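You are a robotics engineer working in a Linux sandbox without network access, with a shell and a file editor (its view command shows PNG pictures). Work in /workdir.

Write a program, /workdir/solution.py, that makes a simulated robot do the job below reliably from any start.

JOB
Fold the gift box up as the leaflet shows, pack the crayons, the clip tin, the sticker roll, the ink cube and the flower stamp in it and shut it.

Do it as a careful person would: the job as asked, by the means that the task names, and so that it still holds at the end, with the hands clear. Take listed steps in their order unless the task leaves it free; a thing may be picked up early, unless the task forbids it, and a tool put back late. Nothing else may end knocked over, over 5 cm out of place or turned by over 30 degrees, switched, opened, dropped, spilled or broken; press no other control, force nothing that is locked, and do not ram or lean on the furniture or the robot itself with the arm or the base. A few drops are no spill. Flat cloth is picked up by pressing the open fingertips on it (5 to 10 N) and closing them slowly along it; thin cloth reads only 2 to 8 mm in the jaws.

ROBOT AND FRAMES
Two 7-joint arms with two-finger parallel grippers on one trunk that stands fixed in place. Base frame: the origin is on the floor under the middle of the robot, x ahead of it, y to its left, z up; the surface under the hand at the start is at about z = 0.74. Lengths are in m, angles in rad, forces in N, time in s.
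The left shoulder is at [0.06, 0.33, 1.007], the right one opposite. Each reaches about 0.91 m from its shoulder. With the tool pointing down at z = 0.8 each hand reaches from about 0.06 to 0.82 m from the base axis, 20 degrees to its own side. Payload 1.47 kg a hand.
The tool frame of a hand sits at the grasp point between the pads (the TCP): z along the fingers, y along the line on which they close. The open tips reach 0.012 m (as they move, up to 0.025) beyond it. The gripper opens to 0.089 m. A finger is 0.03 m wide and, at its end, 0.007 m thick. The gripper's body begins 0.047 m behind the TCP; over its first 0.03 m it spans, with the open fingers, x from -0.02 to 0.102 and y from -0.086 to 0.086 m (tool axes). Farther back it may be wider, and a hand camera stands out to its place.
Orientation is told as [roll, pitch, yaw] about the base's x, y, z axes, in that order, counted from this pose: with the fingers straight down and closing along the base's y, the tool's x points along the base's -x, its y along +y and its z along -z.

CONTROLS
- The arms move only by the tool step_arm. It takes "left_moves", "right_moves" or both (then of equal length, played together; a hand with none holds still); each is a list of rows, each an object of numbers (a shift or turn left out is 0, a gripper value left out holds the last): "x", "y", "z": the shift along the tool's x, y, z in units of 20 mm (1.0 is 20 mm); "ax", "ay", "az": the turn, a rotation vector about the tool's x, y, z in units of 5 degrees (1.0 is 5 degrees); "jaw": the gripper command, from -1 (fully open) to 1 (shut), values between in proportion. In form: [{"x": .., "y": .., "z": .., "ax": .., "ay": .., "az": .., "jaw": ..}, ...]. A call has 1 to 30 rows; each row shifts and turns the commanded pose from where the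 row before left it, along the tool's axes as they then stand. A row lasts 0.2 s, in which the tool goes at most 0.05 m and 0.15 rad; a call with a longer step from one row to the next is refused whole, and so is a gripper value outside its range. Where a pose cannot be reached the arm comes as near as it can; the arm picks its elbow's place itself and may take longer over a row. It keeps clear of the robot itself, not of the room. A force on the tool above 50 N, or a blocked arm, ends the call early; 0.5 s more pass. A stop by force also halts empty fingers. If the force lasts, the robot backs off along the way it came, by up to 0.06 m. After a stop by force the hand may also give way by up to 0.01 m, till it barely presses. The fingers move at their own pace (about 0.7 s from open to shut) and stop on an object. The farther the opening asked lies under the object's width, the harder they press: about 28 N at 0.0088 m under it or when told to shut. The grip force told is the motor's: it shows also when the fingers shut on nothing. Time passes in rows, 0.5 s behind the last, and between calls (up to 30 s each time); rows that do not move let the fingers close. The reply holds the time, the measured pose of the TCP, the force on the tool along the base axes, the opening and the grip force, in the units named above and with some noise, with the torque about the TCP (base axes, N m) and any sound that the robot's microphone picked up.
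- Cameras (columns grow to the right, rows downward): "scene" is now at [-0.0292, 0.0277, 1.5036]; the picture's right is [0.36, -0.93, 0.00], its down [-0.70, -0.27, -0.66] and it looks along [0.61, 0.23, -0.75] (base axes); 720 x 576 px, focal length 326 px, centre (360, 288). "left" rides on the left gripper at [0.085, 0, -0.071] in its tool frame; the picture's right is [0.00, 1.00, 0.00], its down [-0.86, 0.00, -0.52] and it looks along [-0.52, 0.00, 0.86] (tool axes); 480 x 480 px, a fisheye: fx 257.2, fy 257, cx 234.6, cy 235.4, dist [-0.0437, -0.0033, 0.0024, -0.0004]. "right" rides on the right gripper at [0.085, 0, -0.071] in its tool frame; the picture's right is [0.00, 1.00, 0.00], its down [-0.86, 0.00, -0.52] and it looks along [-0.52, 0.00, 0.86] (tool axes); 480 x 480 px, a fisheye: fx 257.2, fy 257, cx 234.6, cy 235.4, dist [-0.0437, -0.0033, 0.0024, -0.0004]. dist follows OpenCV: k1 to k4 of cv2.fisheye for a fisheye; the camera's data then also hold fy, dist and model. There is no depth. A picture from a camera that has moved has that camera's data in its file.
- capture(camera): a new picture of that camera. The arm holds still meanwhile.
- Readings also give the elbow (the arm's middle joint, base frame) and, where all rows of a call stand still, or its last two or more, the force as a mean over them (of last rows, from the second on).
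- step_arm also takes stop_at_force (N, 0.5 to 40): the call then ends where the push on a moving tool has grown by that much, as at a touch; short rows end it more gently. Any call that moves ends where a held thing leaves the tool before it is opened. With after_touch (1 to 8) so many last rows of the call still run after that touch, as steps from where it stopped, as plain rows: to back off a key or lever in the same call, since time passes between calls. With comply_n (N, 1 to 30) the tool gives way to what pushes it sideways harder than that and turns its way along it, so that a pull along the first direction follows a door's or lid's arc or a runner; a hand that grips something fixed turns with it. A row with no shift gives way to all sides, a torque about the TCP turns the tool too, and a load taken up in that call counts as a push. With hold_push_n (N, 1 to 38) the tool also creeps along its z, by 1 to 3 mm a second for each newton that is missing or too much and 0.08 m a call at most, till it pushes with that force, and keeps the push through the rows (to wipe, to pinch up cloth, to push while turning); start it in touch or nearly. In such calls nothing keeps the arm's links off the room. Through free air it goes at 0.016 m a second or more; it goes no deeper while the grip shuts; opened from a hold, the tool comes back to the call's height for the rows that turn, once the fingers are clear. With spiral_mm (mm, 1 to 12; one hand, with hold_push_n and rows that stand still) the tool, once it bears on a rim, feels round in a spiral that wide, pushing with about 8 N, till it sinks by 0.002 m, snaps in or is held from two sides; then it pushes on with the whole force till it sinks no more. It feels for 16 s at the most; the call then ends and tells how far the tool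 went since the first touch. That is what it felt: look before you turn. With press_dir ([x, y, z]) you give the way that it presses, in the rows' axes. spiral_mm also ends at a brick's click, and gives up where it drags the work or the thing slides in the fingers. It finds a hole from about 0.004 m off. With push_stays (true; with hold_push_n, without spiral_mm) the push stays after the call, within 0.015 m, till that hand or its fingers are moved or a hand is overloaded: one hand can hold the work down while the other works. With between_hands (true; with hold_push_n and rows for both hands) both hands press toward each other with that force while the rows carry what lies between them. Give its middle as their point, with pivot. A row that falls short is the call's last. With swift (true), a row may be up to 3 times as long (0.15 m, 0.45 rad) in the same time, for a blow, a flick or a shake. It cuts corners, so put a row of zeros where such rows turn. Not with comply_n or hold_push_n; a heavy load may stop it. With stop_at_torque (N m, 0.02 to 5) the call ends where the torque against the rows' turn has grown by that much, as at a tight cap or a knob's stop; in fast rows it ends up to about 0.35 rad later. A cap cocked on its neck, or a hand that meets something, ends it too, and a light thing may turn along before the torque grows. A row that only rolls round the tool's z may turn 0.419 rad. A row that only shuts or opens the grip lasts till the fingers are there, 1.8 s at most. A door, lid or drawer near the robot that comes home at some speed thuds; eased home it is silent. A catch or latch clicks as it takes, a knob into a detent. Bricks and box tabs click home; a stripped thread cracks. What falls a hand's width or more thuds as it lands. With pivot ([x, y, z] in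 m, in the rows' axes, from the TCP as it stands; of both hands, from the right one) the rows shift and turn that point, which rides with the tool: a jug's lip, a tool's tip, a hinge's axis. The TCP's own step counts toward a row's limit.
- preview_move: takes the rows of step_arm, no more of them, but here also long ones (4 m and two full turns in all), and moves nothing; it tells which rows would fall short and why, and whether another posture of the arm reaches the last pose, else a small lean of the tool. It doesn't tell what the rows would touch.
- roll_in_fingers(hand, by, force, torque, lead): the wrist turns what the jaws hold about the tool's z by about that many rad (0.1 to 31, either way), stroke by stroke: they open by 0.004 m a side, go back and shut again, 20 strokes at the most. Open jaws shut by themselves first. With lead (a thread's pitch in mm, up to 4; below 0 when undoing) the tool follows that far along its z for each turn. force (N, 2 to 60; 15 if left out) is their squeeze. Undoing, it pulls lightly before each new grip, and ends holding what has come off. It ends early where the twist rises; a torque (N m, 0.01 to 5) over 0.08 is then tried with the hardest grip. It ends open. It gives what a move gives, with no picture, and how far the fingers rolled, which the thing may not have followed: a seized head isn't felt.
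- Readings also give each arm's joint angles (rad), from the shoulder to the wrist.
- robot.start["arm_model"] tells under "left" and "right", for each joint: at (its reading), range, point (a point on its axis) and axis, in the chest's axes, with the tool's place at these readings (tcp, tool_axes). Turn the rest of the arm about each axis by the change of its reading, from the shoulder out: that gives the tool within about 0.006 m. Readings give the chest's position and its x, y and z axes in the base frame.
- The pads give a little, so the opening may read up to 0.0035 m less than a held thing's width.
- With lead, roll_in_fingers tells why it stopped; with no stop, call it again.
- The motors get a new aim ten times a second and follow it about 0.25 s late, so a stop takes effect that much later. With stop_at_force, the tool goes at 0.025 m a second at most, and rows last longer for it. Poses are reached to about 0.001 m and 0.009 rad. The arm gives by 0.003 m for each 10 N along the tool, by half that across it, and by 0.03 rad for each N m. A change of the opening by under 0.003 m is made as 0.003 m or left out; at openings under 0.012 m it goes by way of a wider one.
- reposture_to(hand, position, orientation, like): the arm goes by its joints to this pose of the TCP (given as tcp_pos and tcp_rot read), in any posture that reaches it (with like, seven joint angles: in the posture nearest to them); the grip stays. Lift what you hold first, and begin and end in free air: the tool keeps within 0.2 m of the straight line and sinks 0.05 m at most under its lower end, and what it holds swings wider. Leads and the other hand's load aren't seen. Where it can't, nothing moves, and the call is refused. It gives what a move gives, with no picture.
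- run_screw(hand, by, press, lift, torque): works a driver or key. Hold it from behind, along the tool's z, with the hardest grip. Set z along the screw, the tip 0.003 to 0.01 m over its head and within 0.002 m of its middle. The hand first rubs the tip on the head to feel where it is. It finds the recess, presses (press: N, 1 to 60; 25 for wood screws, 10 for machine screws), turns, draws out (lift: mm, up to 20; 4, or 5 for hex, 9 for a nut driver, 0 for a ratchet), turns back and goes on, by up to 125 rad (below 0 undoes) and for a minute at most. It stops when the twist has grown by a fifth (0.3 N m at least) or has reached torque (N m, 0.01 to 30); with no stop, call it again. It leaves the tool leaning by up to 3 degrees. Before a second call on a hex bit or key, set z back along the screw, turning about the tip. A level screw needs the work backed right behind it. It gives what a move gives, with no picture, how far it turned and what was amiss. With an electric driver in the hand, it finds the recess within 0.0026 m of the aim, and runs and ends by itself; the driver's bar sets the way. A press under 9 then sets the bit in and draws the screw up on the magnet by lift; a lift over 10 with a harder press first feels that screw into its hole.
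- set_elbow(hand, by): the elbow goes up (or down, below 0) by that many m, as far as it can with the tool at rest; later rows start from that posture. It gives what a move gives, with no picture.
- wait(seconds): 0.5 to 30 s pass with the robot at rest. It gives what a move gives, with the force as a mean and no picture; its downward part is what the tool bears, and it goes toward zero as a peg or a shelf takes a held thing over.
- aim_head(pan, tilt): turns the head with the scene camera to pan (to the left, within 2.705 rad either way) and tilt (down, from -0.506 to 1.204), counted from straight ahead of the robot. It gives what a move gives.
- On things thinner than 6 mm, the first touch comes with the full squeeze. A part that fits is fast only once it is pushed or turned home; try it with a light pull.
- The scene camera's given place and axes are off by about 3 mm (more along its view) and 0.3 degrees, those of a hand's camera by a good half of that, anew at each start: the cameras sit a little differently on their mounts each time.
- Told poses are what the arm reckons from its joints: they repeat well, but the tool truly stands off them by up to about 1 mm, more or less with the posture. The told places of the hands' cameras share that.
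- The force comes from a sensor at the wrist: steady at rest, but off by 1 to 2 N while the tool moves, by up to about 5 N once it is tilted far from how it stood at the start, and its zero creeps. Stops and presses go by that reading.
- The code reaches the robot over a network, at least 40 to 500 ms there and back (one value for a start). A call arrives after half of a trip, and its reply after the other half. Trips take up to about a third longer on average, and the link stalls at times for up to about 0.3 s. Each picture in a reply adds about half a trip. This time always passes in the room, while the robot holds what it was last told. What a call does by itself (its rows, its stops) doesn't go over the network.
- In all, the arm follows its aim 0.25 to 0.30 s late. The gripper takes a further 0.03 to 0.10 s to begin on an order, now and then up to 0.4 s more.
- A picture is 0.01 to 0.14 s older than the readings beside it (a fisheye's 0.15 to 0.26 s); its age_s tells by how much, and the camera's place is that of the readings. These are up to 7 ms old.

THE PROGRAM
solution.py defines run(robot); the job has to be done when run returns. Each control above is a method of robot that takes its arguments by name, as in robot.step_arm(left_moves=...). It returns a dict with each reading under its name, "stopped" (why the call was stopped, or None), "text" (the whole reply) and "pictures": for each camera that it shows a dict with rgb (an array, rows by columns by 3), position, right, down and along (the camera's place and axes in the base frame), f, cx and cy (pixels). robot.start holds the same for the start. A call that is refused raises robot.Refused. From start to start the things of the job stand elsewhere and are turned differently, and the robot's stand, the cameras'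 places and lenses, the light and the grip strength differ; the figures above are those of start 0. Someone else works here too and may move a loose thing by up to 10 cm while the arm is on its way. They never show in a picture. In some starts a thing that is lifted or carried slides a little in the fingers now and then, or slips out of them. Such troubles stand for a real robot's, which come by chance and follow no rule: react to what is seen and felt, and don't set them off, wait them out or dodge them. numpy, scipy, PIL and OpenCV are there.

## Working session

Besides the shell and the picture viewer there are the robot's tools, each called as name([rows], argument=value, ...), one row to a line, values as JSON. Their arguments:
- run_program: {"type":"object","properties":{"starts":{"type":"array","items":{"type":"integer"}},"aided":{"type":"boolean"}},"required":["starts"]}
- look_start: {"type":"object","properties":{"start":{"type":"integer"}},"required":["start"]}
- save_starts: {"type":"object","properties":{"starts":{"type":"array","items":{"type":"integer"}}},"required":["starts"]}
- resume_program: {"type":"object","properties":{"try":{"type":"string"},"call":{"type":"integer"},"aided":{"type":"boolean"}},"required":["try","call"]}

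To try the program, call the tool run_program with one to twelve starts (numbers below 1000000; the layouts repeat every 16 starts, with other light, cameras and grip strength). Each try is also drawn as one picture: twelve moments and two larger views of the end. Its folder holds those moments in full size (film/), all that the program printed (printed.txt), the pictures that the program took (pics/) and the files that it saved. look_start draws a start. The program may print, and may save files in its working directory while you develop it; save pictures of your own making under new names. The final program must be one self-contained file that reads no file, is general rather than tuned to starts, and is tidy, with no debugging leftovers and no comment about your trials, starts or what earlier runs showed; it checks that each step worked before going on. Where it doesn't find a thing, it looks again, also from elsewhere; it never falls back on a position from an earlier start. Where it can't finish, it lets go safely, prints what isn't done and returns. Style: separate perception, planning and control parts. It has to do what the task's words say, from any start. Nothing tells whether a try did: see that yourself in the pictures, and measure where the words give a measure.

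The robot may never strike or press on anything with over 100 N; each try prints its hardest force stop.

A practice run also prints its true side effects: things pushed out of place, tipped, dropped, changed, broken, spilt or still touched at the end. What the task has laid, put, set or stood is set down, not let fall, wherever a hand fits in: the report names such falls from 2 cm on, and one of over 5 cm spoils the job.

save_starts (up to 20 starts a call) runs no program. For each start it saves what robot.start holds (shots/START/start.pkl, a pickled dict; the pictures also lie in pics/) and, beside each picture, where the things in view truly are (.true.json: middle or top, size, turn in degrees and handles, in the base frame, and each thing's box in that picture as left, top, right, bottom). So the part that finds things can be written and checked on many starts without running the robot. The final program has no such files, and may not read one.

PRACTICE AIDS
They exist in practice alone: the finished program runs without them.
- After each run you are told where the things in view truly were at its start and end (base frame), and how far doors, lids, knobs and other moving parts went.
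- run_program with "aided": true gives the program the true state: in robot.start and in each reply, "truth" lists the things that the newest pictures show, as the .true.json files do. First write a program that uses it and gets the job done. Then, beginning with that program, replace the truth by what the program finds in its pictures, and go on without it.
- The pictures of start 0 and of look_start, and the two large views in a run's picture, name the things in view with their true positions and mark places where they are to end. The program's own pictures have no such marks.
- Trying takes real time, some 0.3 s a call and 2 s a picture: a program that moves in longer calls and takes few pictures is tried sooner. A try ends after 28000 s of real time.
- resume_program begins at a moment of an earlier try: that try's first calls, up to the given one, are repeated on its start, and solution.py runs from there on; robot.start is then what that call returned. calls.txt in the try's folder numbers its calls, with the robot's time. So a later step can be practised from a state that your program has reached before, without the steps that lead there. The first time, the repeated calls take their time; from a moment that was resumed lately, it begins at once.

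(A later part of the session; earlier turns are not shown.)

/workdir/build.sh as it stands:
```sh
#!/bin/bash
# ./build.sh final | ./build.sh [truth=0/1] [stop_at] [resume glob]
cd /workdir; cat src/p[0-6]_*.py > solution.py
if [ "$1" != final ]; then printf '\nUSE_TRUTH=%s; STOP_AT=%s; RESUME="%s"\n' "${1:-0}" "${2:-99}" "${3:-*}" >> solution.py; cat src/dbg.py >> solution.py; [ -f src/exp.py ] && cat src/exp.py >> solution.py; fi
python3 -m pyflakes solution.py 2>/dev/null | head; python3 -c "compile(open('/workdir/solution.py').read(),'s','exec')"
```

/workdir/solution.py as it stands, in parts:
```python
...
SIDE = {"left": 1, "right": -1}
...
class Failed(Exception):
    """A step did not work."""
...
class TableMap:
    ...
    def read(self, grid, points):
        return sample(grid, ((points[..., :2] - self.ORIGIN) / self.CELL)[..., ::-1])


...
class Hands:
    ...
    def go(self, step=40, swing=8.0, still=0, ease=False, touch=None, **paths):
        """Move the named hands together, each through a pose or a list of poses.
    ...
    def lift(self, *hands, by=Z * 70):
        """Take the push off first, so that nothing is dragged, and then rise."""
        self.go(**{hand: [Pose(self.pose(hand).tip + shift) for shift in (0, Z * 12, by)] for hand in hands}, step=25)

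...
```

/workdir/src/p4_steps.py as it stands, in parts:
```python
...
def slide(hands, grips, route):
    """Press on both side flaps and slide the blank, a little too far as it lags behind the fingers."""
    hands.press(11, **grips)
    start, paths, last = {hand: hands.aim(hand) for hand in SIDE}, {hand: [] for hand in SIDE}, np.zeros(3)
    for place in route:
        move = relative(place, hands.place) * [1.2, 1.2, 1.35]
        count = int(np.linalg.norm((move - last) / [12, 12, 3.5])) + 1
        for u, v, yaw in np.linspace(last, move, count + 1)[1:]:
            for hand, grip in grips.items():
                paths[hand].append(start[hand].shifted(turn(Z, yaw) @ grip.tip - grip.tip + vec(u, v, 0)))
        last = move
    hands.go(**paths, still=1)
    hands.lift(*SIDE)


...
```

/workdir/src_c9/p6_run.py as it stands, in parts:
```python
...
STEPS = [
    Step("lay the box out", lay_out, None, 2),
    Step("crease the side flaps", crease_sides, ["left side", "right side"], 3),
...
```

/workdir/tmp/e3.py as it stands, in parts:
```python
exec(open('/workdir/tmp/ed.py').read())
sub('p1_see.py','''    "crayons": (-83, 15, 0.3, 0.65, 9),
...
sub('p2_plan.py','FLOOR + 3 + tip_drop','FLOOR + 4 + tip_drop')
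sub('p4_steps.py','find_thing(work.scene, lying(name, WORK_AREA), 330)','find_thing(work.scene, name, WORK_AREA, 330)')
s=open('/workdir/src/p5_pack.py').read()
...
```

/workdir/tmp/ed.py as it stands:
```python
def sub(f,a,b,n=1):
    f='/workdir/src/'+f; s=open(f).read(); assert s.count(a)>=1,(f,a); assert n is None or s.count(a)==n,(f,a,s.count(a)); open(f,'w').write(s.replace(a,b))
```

```bash
cd /workdir; cat src/p1_see.py
```

```text
# ======================================================================================
# Perception
# ======================================================================================

# Colours as hue (middle, half range) and strength (from, full, up to) in log-chromaticity,
# after the picture is balanced so that the table top has the chromaticity TABLE_CHROMA.
TABLE_CHROMA = vec(-0.17, 0.14)
COLOURS = {
    "table": (140, 30, 0.06, 0.14, 0.5),
    "card": (4, 26, 0.1, 0.22, 0.8),
    "crayons": (-83, 13, 0.22, 0.7, 9),
    "clip tin": (187, 22, 0.08, 0.48, 9),
    "sticker roll": (-52, 16, 0.4, 0.8, 9),
    "ink cube": (55, 24, 0.08, 0.35, 9),
    "flower stamp": (-56, 15, 0.16, 0.34, 0.65),
}

# In a hand camera's picture, from its centre in focal lengths: the gripper's body and the lens's rim.
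BODY_FROM, LENS_FIELD = 0.5, 0.96


def sample(image, pixels):
    """Image values at pixel positions; 0 outside the image."""
    return ndimage.map_coordinates(np.asarray(image, np.float32), np.moveaxis(pixels, -1, 0)[::-1], order=1)


def ramp(values, low, high):
    return np.clip((values - low) / (high - low), 0, 1)


def largest_blob(mask):
    labels, count = ndimage.label(mask)
    return labels == 1 + np.argmax(np.bincount(labels.ravel())[1:]) if count else mask


class View:
    """A picture and its camera.

    `mount` corrects the camera's given place (mm) and axes (degrees). `tints` gathers the table's
    colour in this camera's pictures, since a single one may show too little of it.
    """

    def __init__(self, picture, tints, mount=(0.0,) * 6):
        self.picture = picture
        self.focal = vec(picture["f"], picture.get("fy", picture["f"]))
        self.centre = vec(picture["cx"], picture["cy"])
        self.dist = picture["dist"] if picture.get("model") == "fisheye" else None
        self.set_mount(mount)
        rgb = cv2.GaussianBlur(np.asarray(picture["rgb"], np.float32), (0, 0), 0.7)
        self.pink = (rgb[..., 0] + rgb[..., 2]) / 2 - rgb[..., 1]
        self.faintest = np.clip(cv2.GaussianBlur(rgb[..., 1], (0, 0), 2) * 0.07, 3, 8)
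        self.usable = np.ones(rgb.shape[:2], np.float32)
        if self.dist is not None:
            down, right = np.indices(rgb.shape[:2]) - self.centre[::-1, None, None]
            self.usable *= (down < BODY_FROM * self.focal[1]) & (np.hypot(down, right) < LENS_FIELD * self.focal[1])
        self.lit, self.bright = (ramp(rgb.max(2), *levels) * self.usable for levels in ((16, 26), (35, 60)))
        chroma = np.log((rgb[..., ::2] + 8) / (rgb[..., 1:2] + 8))
        blue = (chroma[..., 1] - chroma[..., 0]) * (self.bright == 1) * (np.abs(chroma.sum(2)) < 0.3)
        tints.append(np.median(chroma[blue >= np.percentile(blue, 98) - 0.07], 0))
        chroma = np.log((rgb[..., ::2] * np.exp(TABLE_CHROMA - np.median(tints, 0)) + 8) / (rgb[..., 1:2] + 8))
        self.hue = np.degrees(np.arctan2(chroma[..., 1], chroma[..., 0]))
        self.strength = np.linalg.norm(chroma, axis=2)

    def set_mount(self, mount):
        axes = np.array([self.picture[k] for k in ("right", "down", "along")], float).T
        self.position = np.array(self.picture["position"]) * 1000 - TABLE_TOP + axes @ mount[:3]
        self.axes = axes @ Rotation.from_rotvec(np.radians(mount[3:])).as_matrix()

    def colour(self, name):
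        """For each pixel, how surely (0 to 1) it has the named colour."""
        hue, spread, low, full, high = COLOURS[name]
        return ((self.lit if name in THINGS else self.bright) * ramp(np.abs(wrap(self.hue - hue)), spread + 4, spread - 4)
                * ramp(self.strength, low, full) * ramp(self.strength, high + 0.1, high - 0.1))

    def project(self, points):
        q = (points - self.position) @ self.axes
        if self.dist is None:
            scale = 1 / np.maximum(q[..., 2], 1e-6)
        else:
            radius = np.maximum(np.hypot(q[..., 0], q[..., 1]), 1e-9)
            angle = np.minimum(np.arctan2(radius, q[..., 2]), 1.5)
            scale = angle * np.polyval([*self.dist[::-1], 1.0], angle ** 2) / radius
        return self.centre + self.focal * q[..., :2] * scale[..., None]

    def ray(self, pixel):
        """The direction in which a pixel looks, leaving the lens's small distortion aside."""
        offset = (pixel - self.centre) / self.focal
        radius = max(np.linalg.norm(offset), 1e-9)
        angle = np.arctan(radius) if self.dist is None else radius
        return self.axes @ vec(*offset * np.sin(angle) / radius, np.cos(angle))

    def pixel_size(self, point):
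        return np.linalg.norm(point - self.position) / self.focal[0]

    def shows(self, points, box):
        """Which points lie in the picture with neither a finger nor the box in front of them."""
        visible = sample(self.lit, self.project(points)) > 0.3
        if box:
            *points, eye = (np.vstack([points, self.position]) - vec(*box.place[:2], 0)) @ turn(Z, box.place[2])
            visible &= ~Edges.covered(np.array(points), eye, panel_frames(box.folds), "floor")
        return visible

    def from_above(self, image, origin, shape, cell, height):
        """`image` laid on the level plane at `height`: a grid with x along rows and y along columns."""
        x, y = np.indices(shape) * cell + np.reshape(origin, (2, 1, 1))
        return sample(image, self.project(np.stack([x, y, np.full(shape, height)], -1)))


class Edges:
    """The box's edges that a view should show: its outline, and cut edges as grey lines on pink."""

    def __init__(self, view, box):
        self.view = view
        home = Box((0, 0, 0), box.folds)
        eye = turn(Z, -box.place[2]) @ (view.position - vec(*box.place[:2], 0))
        frames = panel_frames(box.folds)
        cover = np.zeros(view.pink.shape, np.uint8)
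        for name, (points, _, _) in RIMS.items():
            outline = view.project(box.points({name: points}))
            cv2.fillPoly(cover, [np.round(outline * 8).astype(np.int32)], 1, shift=3)
        cover = cover.astype(np.float32)
        self.flat, normals, lines, owners = {}, [], [], []
        for name, (points, outs, creased) in RIMS.items():
            there = home.points({name: points})
            sight = (eye - there) @ frames[name][0]
            sight /= np.linalg.norm(sight, axis=1, keepdims=True)
            pixels, along, outward = (view.project(box.points({name: points + d}))
                                      for d in (0, np.cross(Z, outs), outs))
            normal = (along - pixels)[:, ::-1] * [1, -1]
            normal /= np.maximum(np.linalg.norm(normal, axis=1, keepdims=True), 1e-9)
            normal *= np.sign(((outward - pixels) * normal).sum(1, keepdims=True))
            inside, outside, beyond = (sample(cover, pixels + normal * d) > 0.5 for d in (-4, 3.5, 6))
            line = inside & outside & beyond & ~creased & (there[:, 2] > 25) & ((sight * outs).sum(1) > 0.5)
            if line.any():
                line[line] = ~self.covered(there[line], eye, frames, name)
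            step = inside & ~outside & ~beyond & (np.abs(sight[:, 2]) > 0.2)
            keep = (line | step) & (sample(view.usable, pixels) > 0.5)
            on_face = np.sign(sight[:, 2:]) * Z * SKIN + outs * creased[:, None]
            self.flat[name] = (points + on_face * step[:, None])[keep]
            normals.append(normal[keep])
            lines.append(line[keep])
            owners += [name] * keep.sum()
        self.normals, self.lines, self.owners = np.vstack(normals), np.concatenate(lines), np.array(owners)

    @staticmethod
    def covered(points, eye, frames, own):
        """Which points another panel hides from the eye."""
        hidden = np.zeros(len(points), bool)
        for name, (rotation, shift) in frames.items():
            start, end = (points - shift) @ rotation - Z * SKIN, (eye - shift) @ rotation - Z * SKIN
            for i in np.flatnonzero(start[:, 2] * end[2] < 0) if name != own else ():
                hit = start[i] + (end - start[i]) * start[i, 2] / (start[i, 2] - end[2])
                hidden[i] |= cv2.pointPolygonTest(np.float32(PANELS[name].corners), tuple(hit[:2]), True) > -2
        return hidden

    def pixels(self, box):
        return self.view.project(box.points(self.flat))

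    def contrast(self, box, offsets):
        """How clearly the picture shows each edge point at these offsets along its normal."""
        at = self.pixels(box)[:, None] + self.normals[:, None] * offsets[:, None]
        pink = [sample(self.view.pink, at + self.normals[:, None] * d) for d in (-3, -1.5, 0, 1.5, 3)]
        return np.where(self.lines[:, None], np.minimum(pink[0], pink[4]) - pink[2], pink[1] - pink[3])

    def search(self, box, reach):
        """Find each edge point in the picture within `reach` pixels."""
        offsets = np.arange(-reach, reach + 0.01, 0.25)
        contrast = self.contrast(box, offsets)
        best = np.argmax(contrast * (1 - 0.3 * (offsets / reach) ** 2), axis=1)
        peak = contrast[np.arange(len(best)), best]
        weight = np.clip(contrast - 0.6 * peak[:, None], 0, None) * (np.abs(offsets - offsets[best, None]) < 2)
        shift = weight @ offsets / np.maximum(weight.sum(1), 1e-6)
        self.found = self.pixels(box) + self.normals * shift[:, None]
        self.seen = (peak > sample(self.view.faintest, self.found) + 1e-6) & (np.abs(offsets[best]) < reach)
        return self

    def misfit(self, box):
        return ((self.pixels(box) - self.found) * self.normals).sum(1)

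    def in_sight(self, box):
        """Which edge points lie in the picture with no hand in front of them."""
        clear = self.view.colour("card") + self.view.colour("table")
        return sample(clear, self.pixels(box) - self.normals * 5) > 0.4


def fit_box(views, box, free=(), mount=None):
    """Refine the box's place, the `free` folds and, if it is given, the camera's mount.

    The result's `support` tells, for each panel and for "all", what share of its edges was seen.
    """
    def unpack(x):
        for view in views if mount is not None else ():
            view.set_mount(x[-6:])
        return Box(x[:3], {**box.folds, **dict(zip(free, x[3:]))})

    def residuals(x):
        trial = unpack(x)
        return np.concatenate([e.misfit(trial)[e.seen] for e in edges] + [(x - start) / leeway])

    start = vec(*box.place, *map(box.angle, free), *(() if mount is None else mount))
    leeway = vec(30, 30, 10, *[5] * len(free), *(() if mount is None else (1.0,) * 3 + (0.1,) * 3))
    x = start
    for reach, stride in ((12, 0.5), (7, 1.0), (4, 1.0), (3, 1.0)):
        edges = [Edges(view, unpack(x)).search(unpack(x), reach) for view in views]
        bounds = x - leeway * stride * 1.5, x + leeway * stride * 1.5
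        x = least_squares(residuals, x, bounds=bounds, x_scale=leeway, loss="soft_l1", f_scale=reach / 6, max_nfev=8).x
    fitted = unpack(x)
    good = np.concatenate([e.seen & (np.abs(e.misfit(fitted)) < 1.8) for e in edges])
    due = good | np.concatenate([e.in_sight(fitted) for e in edges])
    owners = np.concatenate([e.owners for e in edges])
    fitted.support = {n: good[owners == n].sum() / max(due[owners == n].sum(), 4) for n in PANELS}
    fitted.support["all"] = good.sum() / max(due.sum(), 0.4 * len(due), 1)
    if mount is not None:
        mount[:] = x[-6:]
    return fitted


def search_box(view, box, shift, twist):
    """The place, within `shift` and `twist` of the box's, where its outline matches best."""
    mask = largest_blob(ndimage.binary_closing(view.colour("card") > 0.5, iterations=2))
    near = np.float32(ramp(ndimage.distance_transform_edt(mask) + ndimage.distance_transform_edt(~mask), 10, 0))
    edges = Edges(view, box)
    outline = Box((0, 0, 0), box.folds).points(edges.flat)[~edges.lines][::4]
    steps = np.arange(-shift, shift + 1, 8.0)
    best = (-np.inf, box.place)
    for yaw in np.arange(-twist, twist + 1, 4.0):
        places = box.place + np.array(list(itertools.product(steps, steps, [yaw])))
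        score = sample(near, view.project(placed(outline, places))).sum(1)
        best = max(best, (score.max(), places[score.argmax()]), key=lambda b: b[0])
    return Box(best[1], box.folds)


def search_fold(views, box, name):
    """The box with the angle for one fold at which the pictures show its edges best."""
    def score(trial):
        return sum((np.clip(Edges(view, trial).contrast(trial, vec(-1.5, 0, 1.5)).max(1), 0, 16) - 7).sum()
                   for view in views)

    return max((box.with_folds({name: a}) for a in range(-40 if "ear" in name else 0, 116, 6)), key=score)


def measure_box(views, box, free=(), mount=None):
    """The box as the views show it, sought ever more widely round what is expected; None if not found."""
    for shift, twist in ((24, 8), (120, 24)):
        for rough in (box, search_box(views[-1], box, shift, twist))[shift > 24:]:
            fitted = fit_box(views, rough, free, mount)
            unsure = [name for name in free if fitted.support[name] < 0.4]
            for name in unsure:
                fitted = search_fold(views, fitted, name)
            if unsure:
                fitted = fit_box(views, fitted, free, mount)
            if fitted.support["all"] > 0.6:
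                return fitted
    return None


class TableMap:
    """The table from above: where the blank lies, and the room to other things and to the table's edge."""

    ORIGIN, SHAPE, CELL = (80, -600), (250, 375), 4.0

    def __init__(self, view):
        table, card = (view.from_above(view.colour(n), self.ORIGIN, self.SHAPE, self.CELL, SKIN) > 0.5
                       for n in ("table", "card"))
        blank = ndimage.binary_fill_holes(largest_blob(ndimage.binary_closing(card)))
        table = ndimage.binary_opening(table)
        bare = largest_blob(table | ndimage.binary_dilation(blank))
        top = np.zeros(self.SHAPE, np.uint8)
        if (bare & table).any():
            cv2.fillConvexPoly(top, cv2.convexHull(cv2.findNonZero(np.uint8(bare & table))), 1)
        top = top > 0
        things = ndimage.binary_opening(ndimage.binary_erosion(top, iterations=2) & ~bare, np.ones((3, 3)))
        self.room = np.float32(self._depth(~things))
        self.edge = np.float32(self._depth(top))
        self.blank_area = blank.sum() * self.CELL ** 2
        self.blank_middle = np.argwhere(blank).mean(0) * self.CELL + self.ORIGIN if blank.any() else None

    def _depth(self, mask):
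        return (ndimage.distance_transform_edt(mask) - ndimage.distance_transform_edt(~mask)) * self.CELL

    def read(self, grid, points):
        return sample(grid, ((points[..., :2] - self.ORIGIN) / self.CELL)[..., ::-1])


def find_blank(view, table):
    """The flat blank in the scene camera's picture, or None."""
    if table.blank_area < 40000:
        return None
    box = search_box(view, Box((table.blank_middle[0] - 45, table.blank_middle[1], 0)), 72, 72)
    box = fit_box([view], box)
    return box if box.support["all"] > 0.7 else None


# How far a fit may shift (mm) and turn (degrees) a thing along and about its own axes.
LEVEL, ANYHOW = vec(200, 200, 0.2, 0.5, 0.5, 100), vec(200, 200, 200, 40, 40, 100)

# A patch of a thing's colour is told by how far it extends in the picture along each of RAYS.
Patch = namedtuple("Patch", "view extent")
Match = namedtuple("Match", "lie misfit patches")


def colour_patches(view, name):
    """The patches at several strengths of colour, as glare pales a thing and shade tints what is round it."""
    colour, patches = view.colour(name), []
    for level in (0.12, 0.5, 0.9):
        mask = ndimage.binary_closing(ndimage.binary_opening(colour > level, np.ones((3, 3))), iterations=2)
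        contours = cv2.findContours(np.uint8(mask), cv2.RETR_EXTERNAL, cv2.CHAIN_APPROX_SIMPLE)[0]
        patches += [Patch(view, (c[:, 0] @ RAYS.T).max(0) + 0.6) for c in contours if cv2.contourArea(c) > 25]
    return patches


def fit_thing(patches, start, leeway, box):
    """The lie near `start` in which the thing's top falls within each patch, and each patch within the thing."""
    def unpack(x):
        return Lie(start.name, start.middle + start.axes @ x[:3], start.axes @ turn(x[3:6], 1))

    def misfits(x):
        lie, parts = unpack(x), []
        rings = np.array([lie.ring(depth) for depth in (0, thing.coloured, thing.height)])
        for (view, extent), visible, blur in zip(patches, shown, np.tanh(x[6:])):
            reach = view.project(rings) @ RAYS.T + blur
            least, likely, most = reach[0][visible].max(0, initial=-1e6), reach[:2].max((0, 1)), reach.max((0, 1))
            parts.append((0.92 * np.clip(extent, least, most) + 0.08 * likely - extent) * view.pixel_size(lie.middle))
        return np.concatenate(parts), max(0, 1 - rings[..., 2].min())

    def residuals(x):
        misfit, sunk = misfits(x)
        return np.r_[misfit / (1 + misfit ** 2) ** 0.25, 2 * sunk, x / leeway]

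    thing, shown = THINGS[start.name], [slice(None)] * len(patches)
    leeway = np.r_[leeway, np.ones(len(patches))]
    x = np.zeros(len(leeway))
    for _ in range(2):
        x = least_squares(residuals, x, x_scale=np.minimum(leeway, 10), max_nfev=12, xtol=1e-3, ftol=1e-3).x
        shown = [patch.view.shows(unpack(x).ring(scale=0.95), box) for patch in patches]
    hidden = max(np.mean(~visible) for visible in shown)
    return Match(unpack(x), np.sqrt(np.mean(misfits(x)[0] ** 2)) + 20 * max(hidden - 0.6, 0), patches)


def find_thing(view, name, around, radius, box=None):
    """The two likeliest places within `radius` of a point for the thing, taken to lie flat."""
    thing, matches = THINGS[name], []
    for patch in colour_patches(view, name):
        sight = view.ray(2 * patch.extent @ RAYS / len(RAYS))
        point = view.position + sight * (thing.height - view.position[2]) / min(sight[2], -0.1)
        size = 2 * patch.extent.mean() * view.pixel_size(point) / np.mean(thing[:2])
        if np.linalg.norm(point[:2] - around[:2]) < radius and 0.5 < size < 2.2:
            matches += [fit_thing([patch], lying(name, point, yaw), LEVEL, box) for yaw in range(0, thing.symmetry, 45)]
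    best = []
    for match in sorted(matches, key=lambda m: m.misfit + np.linalg.norm(m.lie.middle[:2] - around[:2]) / 100):
        if match.misfit < 6 and all(np.linalg.norm(match.lie.middle - m.lie.middle) > 20 for m in best):
            best.append(match)
    return best[:2]


def triangulate(matches, box):
    """From each view's matches, the thing as two views agree on it; or None.

    That it is tilted or raised is believed only with three views, as glare can spoil one.
    """
    pairs = [(a, b) for first, second in itertools.combinations(matches, 2) for a in first for b in second
             if np.linalg.norm(a.lie.middle - b.lie.middle) < 60]
    fits = sorted((fit_thing(a.patches + b.patches, min(a, b, key=lambda m: m.misfit).lie, LEVEL, box)
                   for a, b in pairs), key=lambda m: m.misfit)
    if fits and fits[0].misfit < 0.8:
        return fits[0]
    if not fits or len(matches) < 3:
        return None
    tilted = [fit_thing(patches, Lie(name, middle + Z * 12, axes @ turn(axis, 45)), ANYHOW, box)
              for (name, middle, axes), _, patches in fits[:3] for axis in (Z * 0, U, -U, V, -V)]
    best = min(fits + tilted, key=lambda m: m.misfit + m.lie.tilt() / 80 + abs(m.lie.middle[2] - 13) / 60)
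    return best if best.misfit < 1.8 else None


def overhang(view, lie):
    """By how much the thing's colour shows beyond where the thing is believed to lie."""
    due = (view.project(lie.points()) @ RAYS.T).max(0)
    excess = [(extent - due).max() for _, extent in colour_patches(view, lie.name) if extent.mean() > 0.55 * due.mean()]
    return min(excess, default=np.inf) * view.pixel_size(lie.middle)
```

```bash
cd /workdir; cat src/dbg.py; cat lg.sh pk.sh; cat tmp/ev.py; ls runs | tail -30; df -h /workdir | tail -1
```

```text
# ================= development layer (not part of the final program) =================
import pickle, sys, time, glob, builtins, traceback, os
np.set_printoptions(precision=1,suppress=True,linewidth=200)
_log=open('log.txt','w'); _jl=open('joints.txt','w')
def log(*a): builtins.print(*a,file=_log,flush=True)
SHORT={'left side':'SL','right side':'SR','front':'F','rim':'T','inner':'I','back':'B','lid':'Lid','left front ear':'eLF','right front ear':'eRF','left back ear':'eLB','right back ear':'eRB','left wing':'wL','right wing':'wR','tuck':'Tk'}
PIV={'left side':(0,91.6),'right side':(0,-91.6),'front wall':(-71.6,0),'back wall':(71.6,0)}
NAMES={'front wall':'front','wall top':'rim','inner wall':'inner','back wall':'back','lid flap':'tuck','left lid wing':'left wing','right lid wing':'right wing'}
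def truth_pose(T):
    b=T['gift box']; A=[(0,0)]; Bq=[b['centre'][:2]]; y=np.radians(wrap(b['yaw']+90))
    for n,p in PIV.items():
        t=T.get('gift box '+n)
        if t: A.append(p); Bq.append(t['pivot'][:2])
    A=np.array(A)/1000; Bq=np.array(Bq); a=A-A.mean(0); q=Bq-Bq.mean(0)
    if len(A)>2: y=np.clip(np.arctan2((a[:,0]*q[:,1]-a[:,1]*q[:,0]).sum(),(a*q).sum()),y-0.0087,y+0.0087)
    c,s=np.cos(y),np.sin(y); return np.r_[(Bq.mean(0)-np.array([[c,-s],[s,c]])@A.mean(0))*1000,np.degrees(y)]
def truth_folds(T): return {NAMES.get(n[9:],n[9:]):t['now'] for n,t in T.items() if 'now' in t}
class D: at={}; n=0; T={}; known={}; shots=[]; work=None; step=''
def _where():
    f=sys._getframe(2); out=[]
    while f and len(out)<2:
        n=f.f_code.co_name
        if n not in('go','_play','call','_call','picture','view','_look','_view','run','_run','<listcomp>','attempt'): out.append(n)
        f=f.f_back
    return '<'.join(out)
def _angs(h):
    if 'gift box' not in D.T: return ''
    b=D.T['gift box']; c=turn(Z,-h.place[2])@(truth_pose(D.T)-h.place)
    return ' '.join('%s=%.0f'%a for a in sorted((SHORT[n],a) for n,a in truth_folds(D.T).items() if abs(a)>1.5))+' box %.0f,%.0f y%.0f t%.0f'%(*c,b['tilt'])
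_call0=Hands.call
def _call(self,control,**k):
    D.n+=1; c0=self.clicks; r=_call0(self,control,**k); tr=r.get('truth')
    if tr:
        D.T={t['name']:t for t in (tr.get('things',tr) if isinstance(tr,dict) else tr)}; D.known.update(truth_folds(D.T))
        for n in THINGS:
            t=D.T.get(n)
            if t:
                c=np.r_[np.array(t['centre'])*1000-TABLE_TOP,t['yaw'],t['tilt']]; o=D.at.get(n); D.at[n]=c
                if self.carrying and n==D.step[9:]: p=self._measured('right',self.opening('right')); log('  HELD',((c[:3]-p.tip)@p.axes).round(),'tilt',t['tilt'])
                elif o is not None and np.linalg.norm((c-o)[:3])>3: log('  MOVED',n,o,c)
    f=lambda v:','.join('%.1f'%x for x in v)
    if control!='capture':
        log('#%d'%D.n,_where(),*['|%s %s F %s o%.1f'%(h[0],f(self._measured(h,self.opening(h) if self.opening(h)>13 else 0).into(self.place).tip),f(self.force(h)),self.opening(h)) for h in SIDE if h+'_moves' in k or np.linalg.norm(self.force(h))>3],'|',_angs(self) if not D.step.startswith('pack') else _angs(self).split('box')[-1])
    if control!='capture': _jl.write('#%d %s L %s e%s R %s e%s\n'%(D.n,_where(),*[np.round(self.reading[h+q],2).tolist() for h in SIDE for q in('_joint angles','_elbow')])); _jl.flush()
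    for l in r['text'].split('\n'):
        if re.search('heard|reach|stopped|short',l): log('    !!',l[:200])
    if 'out of reach' in r['text']: log('    joints',r['left_joint angles'],r['right_joint angles'])
    if control=='capture':
        p=dict(r['pictures'][k['camera']]); D.shots.append(dict(n=D.n,step=D.step,where=_where(),pic=p,T=dict(D.T),known=dict(D.known),place=self.place.copy(),mount=D.work.mount.copy(),aims={h:tuple(a) for h,a in self.aims.items()},folds=dict(D.work.box.folds) if D.work.box else None))
    return r
Hands.call=_call
_play0=Hands._play
def _play(self,frames,options):
    r=_play0(self,frames,options)
    for h in frames[-1]:
        e=turn(Z,-self.place[2])@(self.pose(h).tip*0+self._measured(h,self.aims[h].opening).tip-self.aims[h].tip)
        if np.linalg.norm(self.force(h))<2 and np.linalg.norm(e)>1.8 and frames[-1] is frames[-2:][0] and len(frames)>1: log('    drift',h,e)
    return r
Hands._play=_play
_look0=Work.look
def _look(self,poses,folds=(),calibrate=False):
    t=time.process_time(); n0=len(D.shots); exp=self.box.with_folds(dict(folds))
    try: _look0(self,poses,folds,calibrate); b=self.box
    except Failed:
        b=None
        if not USE_TRUTH: raise
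    finally:
        for s in D.shots[n0:]: s.update(group=D.shots[n0]['n'],expected=(exp.place,exp.folds),free=list(folds))
    tp=truth_pose(D.T) if 'gift box' in D.T else None
    if b: log('  LOOK',D.step,'views',len(D.shots)-n0,'err',b.place-tp if tp is not None else b.place,'sup %.2f'%b.support['all'],*['%s %.0f/%.0f(%.1f)'%(SHORT[n],b.angle(n),D.known.get(n,-99),b.support[n]) for n in folds],'%.1fs'%(time.process_time()-t),*(['mount',self.mount] if calibrate else []))
    else: log('  LOOK FAILED',D.step)
    if USE_TRUTH and tp is not None: self.believe(Box(tp,{**exp.folds,**{n:D.known[n] for n in folds if n in truth_folds(D.T)}}))
Work.look=_look
def _err(l):
    t=D.T.get(l.name)
    return ['err',l.middle-(np.array(t['centre'])*1000-TABLE_TOP),'yaw %.0f'%(0 if THINGS[l.name].round else wrap(np.degrees(np.arctan2(l.axes[1,0],l.axes[0,0]))-t['yaw'],THINGS[l.name].symmetry)),'tilt %.0f/%.0f'%(l.tilt(),t['tilt'])] if t else ['tilt %.0f'%l.tilt()]
_tri0=triangulate
def triangulate(ms,box):
    t=time.process_time(); r=_tri0(ms,box)
    if ms is sys._getframe(1).f_locals.get('matches') and len(ms)>1: log('  TRI',[[round(float(m.misfit),1) for m in x] for x in ms],*([r.lie.name,r.lie.into(box.place).middle,'mis %.2f'%r.misfit,*_err(r.lie)] if r else ['none']),'%.1fs'%(time.process_time()-t))
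    return r
_over0=overhang
def overhang(*a):
    r=_over0(*a); log('  OVER %.1f'%r); return r
_plan0=plan_transfer
def plan_transfer(*a):
    t=time.process_time(); r=_plan0(*a); log('  PLAN',*[x for p in r for x in(p.tip,attitude('right',p.axes),p.opening)],'%.1fs'%(time.process_time()-t)); return r
def _state(w): return dict(n=D.n,known=D.known,mount=w.mount,table=w.table.__dict__ if w.table else None,box=(w.box.place,w.box.folds) if w.box else None,goal=w.goal,things={n:tuple(l) for n,l in w.things.items()},place=w.hands.place,clicks=w.hands.clicks,aims={h:tuple(a) for h,a in w.hands.aims.items()},model=w.hands.model,tcp=w.hands.reading['right_tcp_pos'],time=w.hands.reading['time_s'],extra={k:v for k,v in w.__dict__.items() if k not in('hands','mount','scene','table','box','goal','things','bumps')})
_init0=Work.__init__
def _init(self,robot):
    _init0(self,robot); D.work=self
    if robot.start['time_s']>0:
        best=min(((abs(s['time']-robot.start['time_s'])+1000*np.abs(np.subtract(s['tcp'],robot.start['right_tcp_pos'])).sum(),i,s) for f in glob.glob('/workdir/runs/%s/state.pkl'%RESUME) for i,s in pickle.load(open(f,'rb')).items() if s['time']<robot.start['time_s']+3),key=lambda x:x[0])
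        log('resume',best[:2]); s=best[2]; del STEPS[:best[1]]; D.n=s['n']; D.known=s['known']; D.first=best[1]
        self.mount=s['mount']; self.table=TableMap.__new__(TableMap); self.table.__dict__=s['table']; self.box=Box(*s['box']); self.goal=s['goal']; self.things={n:Lie(*l) if isinstance(l,tuple) else lying(n,l,l[2]) for n,l in s['things'].items()}; self.__dict__.update(s['extra'])
        h=self.hands; h.place=s['place']; h.clicks=s['clicks']; h.model=s['model']
        if best[0]<3: h.aims={k:Pose(*a) for k,a in s['aims'].items()}
        else: self.hands.go(right=Pose(h.pose('right').tip))
Work.__init__=_init
_states={}
def _wrap(i,task,step):
    def f(work):
        D.step=task; log('== STEP',i,task,'from call',D.n,'t=%.0f'%work.hands.reading['time_s'])
        if i not in _states: _states[i]=pickle.loads(pickle.dumps(_state(work))); pickle.dump(_states,open('state.pkl','wb'))
        if i>=STOP_AT: raise SystemExit
        try: step(work)
        except Exception as e: log('== TROUBLE',task,repr(e)); raise
    return f
STEPS[:]=[s._replace(action=_wrap(i,s[0],s[1])) for i,s in enumerate(STEPS)]
_run=run
def run(robot):
    try: _run(robot)
    except SystemExit: pass
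    finally:
        log('== END calls',D.n,'t=%.0f'%D.work.hands.reading['time_s']); pickle.dump(D.shots,open('shots.pkl','wb'))
#!/bin/bash
# lg.sh N [grep -v pattern] : logs of the last N runs
for d in $(ls -d /workdir/runs/* | tail -$1); do echo "== $d"; grep -v "${2:-XXXX}" $d/log.txt | sed -E "s/<[a-z_]+ / /; ${S:-}" | cut -c1-${W:-200}; grep -A30 Traceback $d/printed.txt | grep -v "^ *[~^]*$" | tail -7 | cut -c1-160; done
#!/bin/bash
# pk.sh run-glob : short log of the packing
for d in /workdir/runs/$1; do echo "=== $(basename $d)"; sed -n '/STEP 7/,$p' $d/log.txt | egrep "STEP|TRI|OVER|MOVED|TROUBLE|END|!!|LOOK|HELD${2:+|$2}" | grep -v "as much as was asked" | sed -E 's/ +/ /g; s/\[ /[/g; s/== STEP [0-9]+ //; s/ from call//' | uniq | cut -c1-130 | awk '/^ (OVER|HELD|MOVED)/{printf "%s;",$0; next}{printf "\n%s",$0}'; echo; grep -A30 Traceback $d/printed.txt | tail -5; done
# evaluate measure_box on the recorded looks:  ev.py glob [filter]
exec(open('/workdir/tmp/tv.py').read())
import os
if os.path.exists('/workdir/tmp/patch.py'): exec(open('/workdir/tmp/patch.py').read())
SH={'left side':'SL','right side':'SR','front':'F','rim':'T','inner':'I','back':'B','lid':'Lid','left front ear':'eLF','right front ear':'eRF','left back ear':'eLB','right back ear':'eRB','left wing':'wL','right wing':'wR','tuck':'Tk'}
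def groups(pattern):
    for f in sorted(sum((glob.glob('/workdir/runs/%s/shots.pkl'%p) for p in pattern.split(',')),[])):
        S=pickle.load(open(f,'rb')); tints=[]
        for s in S:
            if s['pic'].get('model')=='fisheye':
                if 'group' not in s: View(s['pic'],tints)
                else: s['view']=View(s['pic'],tints,s['mount'])
        for g in sorted({s['group'] for s in S if 'group' in s}):
            L=[s for s in S if s.get('group')==g]
            if L[0]['step']!='lay the box out' and 'gift box' in L[-1]['T']: yield f.split('/')[-2].replace('_start','s'),L
if __name__=='__main__':
    rows={}
    for name,L in groups(sys.argv[1]):
        s=L[-1]
        if len(sys.argv)>2 and not re.search(sys.argv[2],s['step']): continue
        t=time.time(); b=measure_box([x['view'] for x in L[:2]],Box(*s['expected']),s['free']); t=time.time()-t
        if b is None: print(name,s['step'][:22],'NONE'); rows.setdefault(s['step'],[]).append((0,99,99,t)); continue
        e=b.place-truth_pose(s['T']); d={n:b.angle(n)-s['known'][n] for n in s['free']}
        m=max([abs(x) for x in d.values()]+[0])
        rows.setdefault(s['step'],[]).append((b.support['all'],np.hypot(*e[:2]),m,t))
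        if b.support['all']<0.72 or m>4.5 or np.hypot(*e[:2])>3: print(name,s['step'][:22],'sup %.2f'%b.support['all'],e,*['%s %+.0f(%.1f)'%(SH[n],d[n],b.support[n]) for n in d])
    for k,v in rows.items():
        v=np.array(v); print('%-32s n%d sup min %.2f med %.2f  pos max %.1f med %.1f  ang max %.1f med %.1f  t %.1f'%(k,len(v),v[:,0].min(),np.median(v[:,0]),v[:,1].max(),np.median(v[:,1]),v[:,2].max(),np.median(v[:,2]),v[:,3].mean()))
055_start4
055_start5
055_start9
056_start9
057_start9
058_start9
059_start1
060_start1
060_start11
060_start13
060_start8
060_start9
061_start15
061_start48
061_start50
061_start51
061_start54
061_start55
062_start55
063_start55
064_start66
064_start71
064_start72
064_start74
064_start76
064_start78
065_start66
066_start66
067_start66
068_start66
/dev/vda        252G  3.7G   78G   5% /
```

```bash
cd /workdir; sed -n 1,32p runs/064_start71/log.txt | cut -c1-220; python3 tmp/ev.py '055*[45],060*,061*,063*,064*' 2>&1 | tail -40
```

```text
== STEP 0 lay the box out from call 0 t=0
#1 survey<lay_out |l 390.4,399.8,380.0 F 0.0,0.1,-0.1 o88.9 |r 389.8,-279.8,379.5 F -0.2,0.1,-0.1 o88.9 |  box 525,20 y-12 t0
#2 reposture<survey |  box 525,20 y-12 t0
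#3 reposture<set_right_elbow |  box 525,20 y-12 t0
#4 survey<lay_out |  box 525,20 y-12 t0
  FIND crayons 0.76 [ 553. -237.   75.] err [7. 0.] -1 z [0.744, 0.762] tilt 0
  FIND clip tin 0.63 [ 412. -166.    0.] err [6. 0.] 0 z [0.744, 0.762] tilt 0
  FIND sticker roll 0.76 [ 470. -268.    0.] err [6. 0.] -5 z [0.744, 0.763] tilt 0
  FIND ink cube 0.83 [ 394. -255.   72.] err [ 4. -1.] -2 z [0.744, 0.763] tilt 0
  FIND flower stamp 0.77 [ 484. -178.   87.] err [4. 1.] -1 z [0.744, 0.764] tilt 0
#6 lay_out<f |l -0.1,113.3,74.8 F -0.1,-0.0,-0.1 o0.0 |r -0.1,-114.1,73.7 F -0.2,-1.4,0.2 o0.0 |  box -2,-2 y-0 t0
#8 press<slide |l -0.3,114.2,6.1 F -0.3,0.0,-0.2 o0.0 |r 0.3,-114.2,6.8 F 0.6,-1.4,2.2 o0.0 |  box -2,-2 y-0 t0
#9 press<slide |l -0.3,114.3,4.4 F 2.4,-2.2,6.5 o0.0 |r 0.3,-114.2,5.8 F 1.6,0.7,15.1 o0.0 |  box -2,-2 y-0 t0
#10 slide<lay_out |l -18.4,128.3,4.8 F -1.0,0.2,1.5 o0.0 |r 0.3,-104.4,7.0 F -0.5,-1.5,3.8 o0.0 |  box -7,7 y2 t0
    !! stopped in row 4 (right hand): the force on the tool passed its limit at 50 N (the readings are from after the stop); the commanded pose is now the measured one
== TROUBLE lay the box out Failed('stopped in row 4 (right hand): the force on the tool passed its limit at 50 N (the readings are from after the stop); the commanded pose is now the measured one')
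#11 let_go<withdraw |l -22.9,145.0,62.5 F -0.4,-0.2,-0.3 o12.0 |r 0.4,-104.7,6.8 F -0.1,-1.5,3.5 o0.0 |  box -7,7 y2 t0
#12 let_go<withdraw |r 5.4,-130.5,60.1 F 0.1,-1.2,0.5 o12.0 |  box -7,5 y2 t0
#13 withdraw<<module> |r 0.5,-150.3,198.9 F -0.1,-0.8,0.1 o88.9 |  box -7,5 y2 t0
#14 reposture<withdraw |  box -7,5 y2 t0
#15 withdraw<<module> |l -20.0,230.2,150.5 F -0.1,0.1,0.0 o12.0 |  box -7,5 y2 t0
#16 reposture<withdraw |  box -7,5 y2 t0
== STEP 0 lay the box out from call 16 t=34
#17 survey<lay_out |l 390.2,400.2,379.3 F -0.2,0.4,0.1 o88.9 |r 390.1,-279.6,380.0 F -0.1,0.1,-0.3 o88.9 |  box 521,29 y-9 t0
#18 reposture<survey |  box 521,29 y-9 t0
#19 reposture<set_right_elbow |  box 521,29 y-9 t0
#20 survey<lay_out |  box 521,29 y-9 t0
  FIND crayons 0.76 [ 553. -237.   75.] err [7. 0.] -1 z [0.744, 0.762] tilt 0
  FIND clip tin 0.62 [ 412. -166.    0.] err [6. 0.] 0 z [0.744, 0.762] tilt 0
  FIND sticker roll 0.74 [ 470. -268.    0.] err [6. 0.] -5 z [0.744, 0.763] tilt 0
  FIND ink cube 0.83 [ 394. -255.   72.] err [ 4. -1.] -2 z [0.744, 0.763] tilt 0
  FIND flower stamp 0.76 [ 484. -178.   87.] err [4. 1.] -1 z [0.744, 0.764] tilt 0
055s5 shut the lid sup 0.77 [ 0.5 -0.7  0.3] B +0(0.9) Lid +13(1.0)
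060s1 shut the lid sup 0.82 [ 1.2  0.6 -0.1] B -0(0.9) Lid +13(1.0)
060s13 shut the lid sup 0.81 [-0.2  0.6  0.1] B -0(0.9) Lid +9(1.0)
060s8 fold the side walls up sup 0.93 [0.6 1.  0.2] SL +1(0.9) SR +1(0.5) eLF -1(1.0) eLB -0(1.0) eRF -11(0.0) eRB +0(0.9)
060s9 shut the lid sup 0.82 [-0.9  1.5  0.7] B +0(0.9) Lid +12(1.0)
061s15 shut the lid sup 0.79 [-0.2 -0.5  0.2] B +0(0.9) Lid +13(1.0)
061s48 shut the lid sup 0.79 [0.5 0.6 0.5] B -0(0.9) Lid +11(1.0)
061s54 shut the lid sup 0.82 [1.  0.8 0.4] B -0(0.9) Lid +9(1.0)
063s55 shut the lid sup 0.80 [ 0.4  0.6 -0.1] B -0(0.9) Lid +12(1.0)
064s66 fold the side walls up sup 0.92 [ 0.9  0.3 -0.2] SL +1(0.9) SR +1(0.5) eLF -0(1.0) eLB -1(1.0) eRF -13(0.0) eRB +0(0.9)
064s71 fold and latch the fro sup 0.93 [1.2 3.1 0.4] F -2(1.0)
064s71 fold back wall, wings  sup 0.88 [1.2 2.8 0.1] B +3(1.0) Tk +2(1.0) wL +3(1.0) wR -1(1.0)
064s72 shut the lid sup 0.82 [0.9 0.9 0.2] B -0(0.9) Lid +10(1.0)
064s74 fold the side walls up sup 0.94 [0.4 1.1 0.1] SL +1(1.0) SR +0(0.6) eLF -0(1.0) eLB -1(1.0) eRF -9(0.0) eRB +0(0.9)
064s76 shut the lid sup 0.82 [-0.4  0.8  0.3] B -1(0.9) Lid +10(1.0)
064s78 shut the lid sup 0.79 [ 0.4 -1.3  0.5] B +0(0.9) Lid +12(1.0)
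crease the side flaps            n19 sup min 0.93 med 0.98  pos max 2.7 med 0.9  ang max 3.1 med 1.3  t 0.6
fold the side walls up           n19 sup min 0.90 med 0.95  pos max 2.2 med 1.2  ang max 12.7 med 1.4  t 1.7
fold the left ears in            n19 sup min 0.88 med 0.94  pos max 2.5 med 1.1  ang max 2.0 med 1.1  t 0.6
fold the right ears in           n38 sup min 0.81 med 0.93  pos max 2.0 med 1.2  ang max 4.2 med 0.6  t 0.6
fold and latch the front wall    n18 sup min 0.88 med 0.94  pos max 3.4 med 1.1  ang max 2.2 med 1.7  t 0.6
fold back wall, wings and tuck   n18 sup min 0.78 med 0.88  pos max 3.0 med 1.1  ang max 3.9 med 3.0  t 0.7
shut the lid                     n15 sup min 0.77 med 0.82  pos max 1.7 med 1.2  ang max 13.1 med 10.4  t 0.6
pack the crayons                 n10 sup min 0.85 med 0.87  pos max 2.0 med 1.6  ang max 0.0 med 0.0  t 0.6
pack the clip tin                n4 sup min 0.77 med 0.80  pos max 2.1 med 2.0  ang max 0.0 med 0.0  t 0.6
```

```bash
cd /workdir; cp -r src src_c10; python3 - <<'E'
exec(open('/workdir/tmp/ed.py').read())
sub('p4_steps.py','''    hands.go(**paths, still=1)
    hands.lift(*SIDE)
''','''    if hands.go(**paths, touch=25, still=1):
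        raise Failed("a finger jams on the card")
    hands.lift(*SIDE)
''')
sub('p6_run.py','lay_out, None, 2)','lay_out, None, 3)')
E
./build.sh 0; tail -n +1 solution.py | grep -n "USE_TRUTH=" ; ls src
```

```text
1736:USE_TRUTH=0; STOP_AT=99; RESUME="*"
dbg.py
p0_geometry.py
p1_see.py
p2_plan.py
p3_hands.py
p4_steps.py
p5_pack.py
p6_run.py
```

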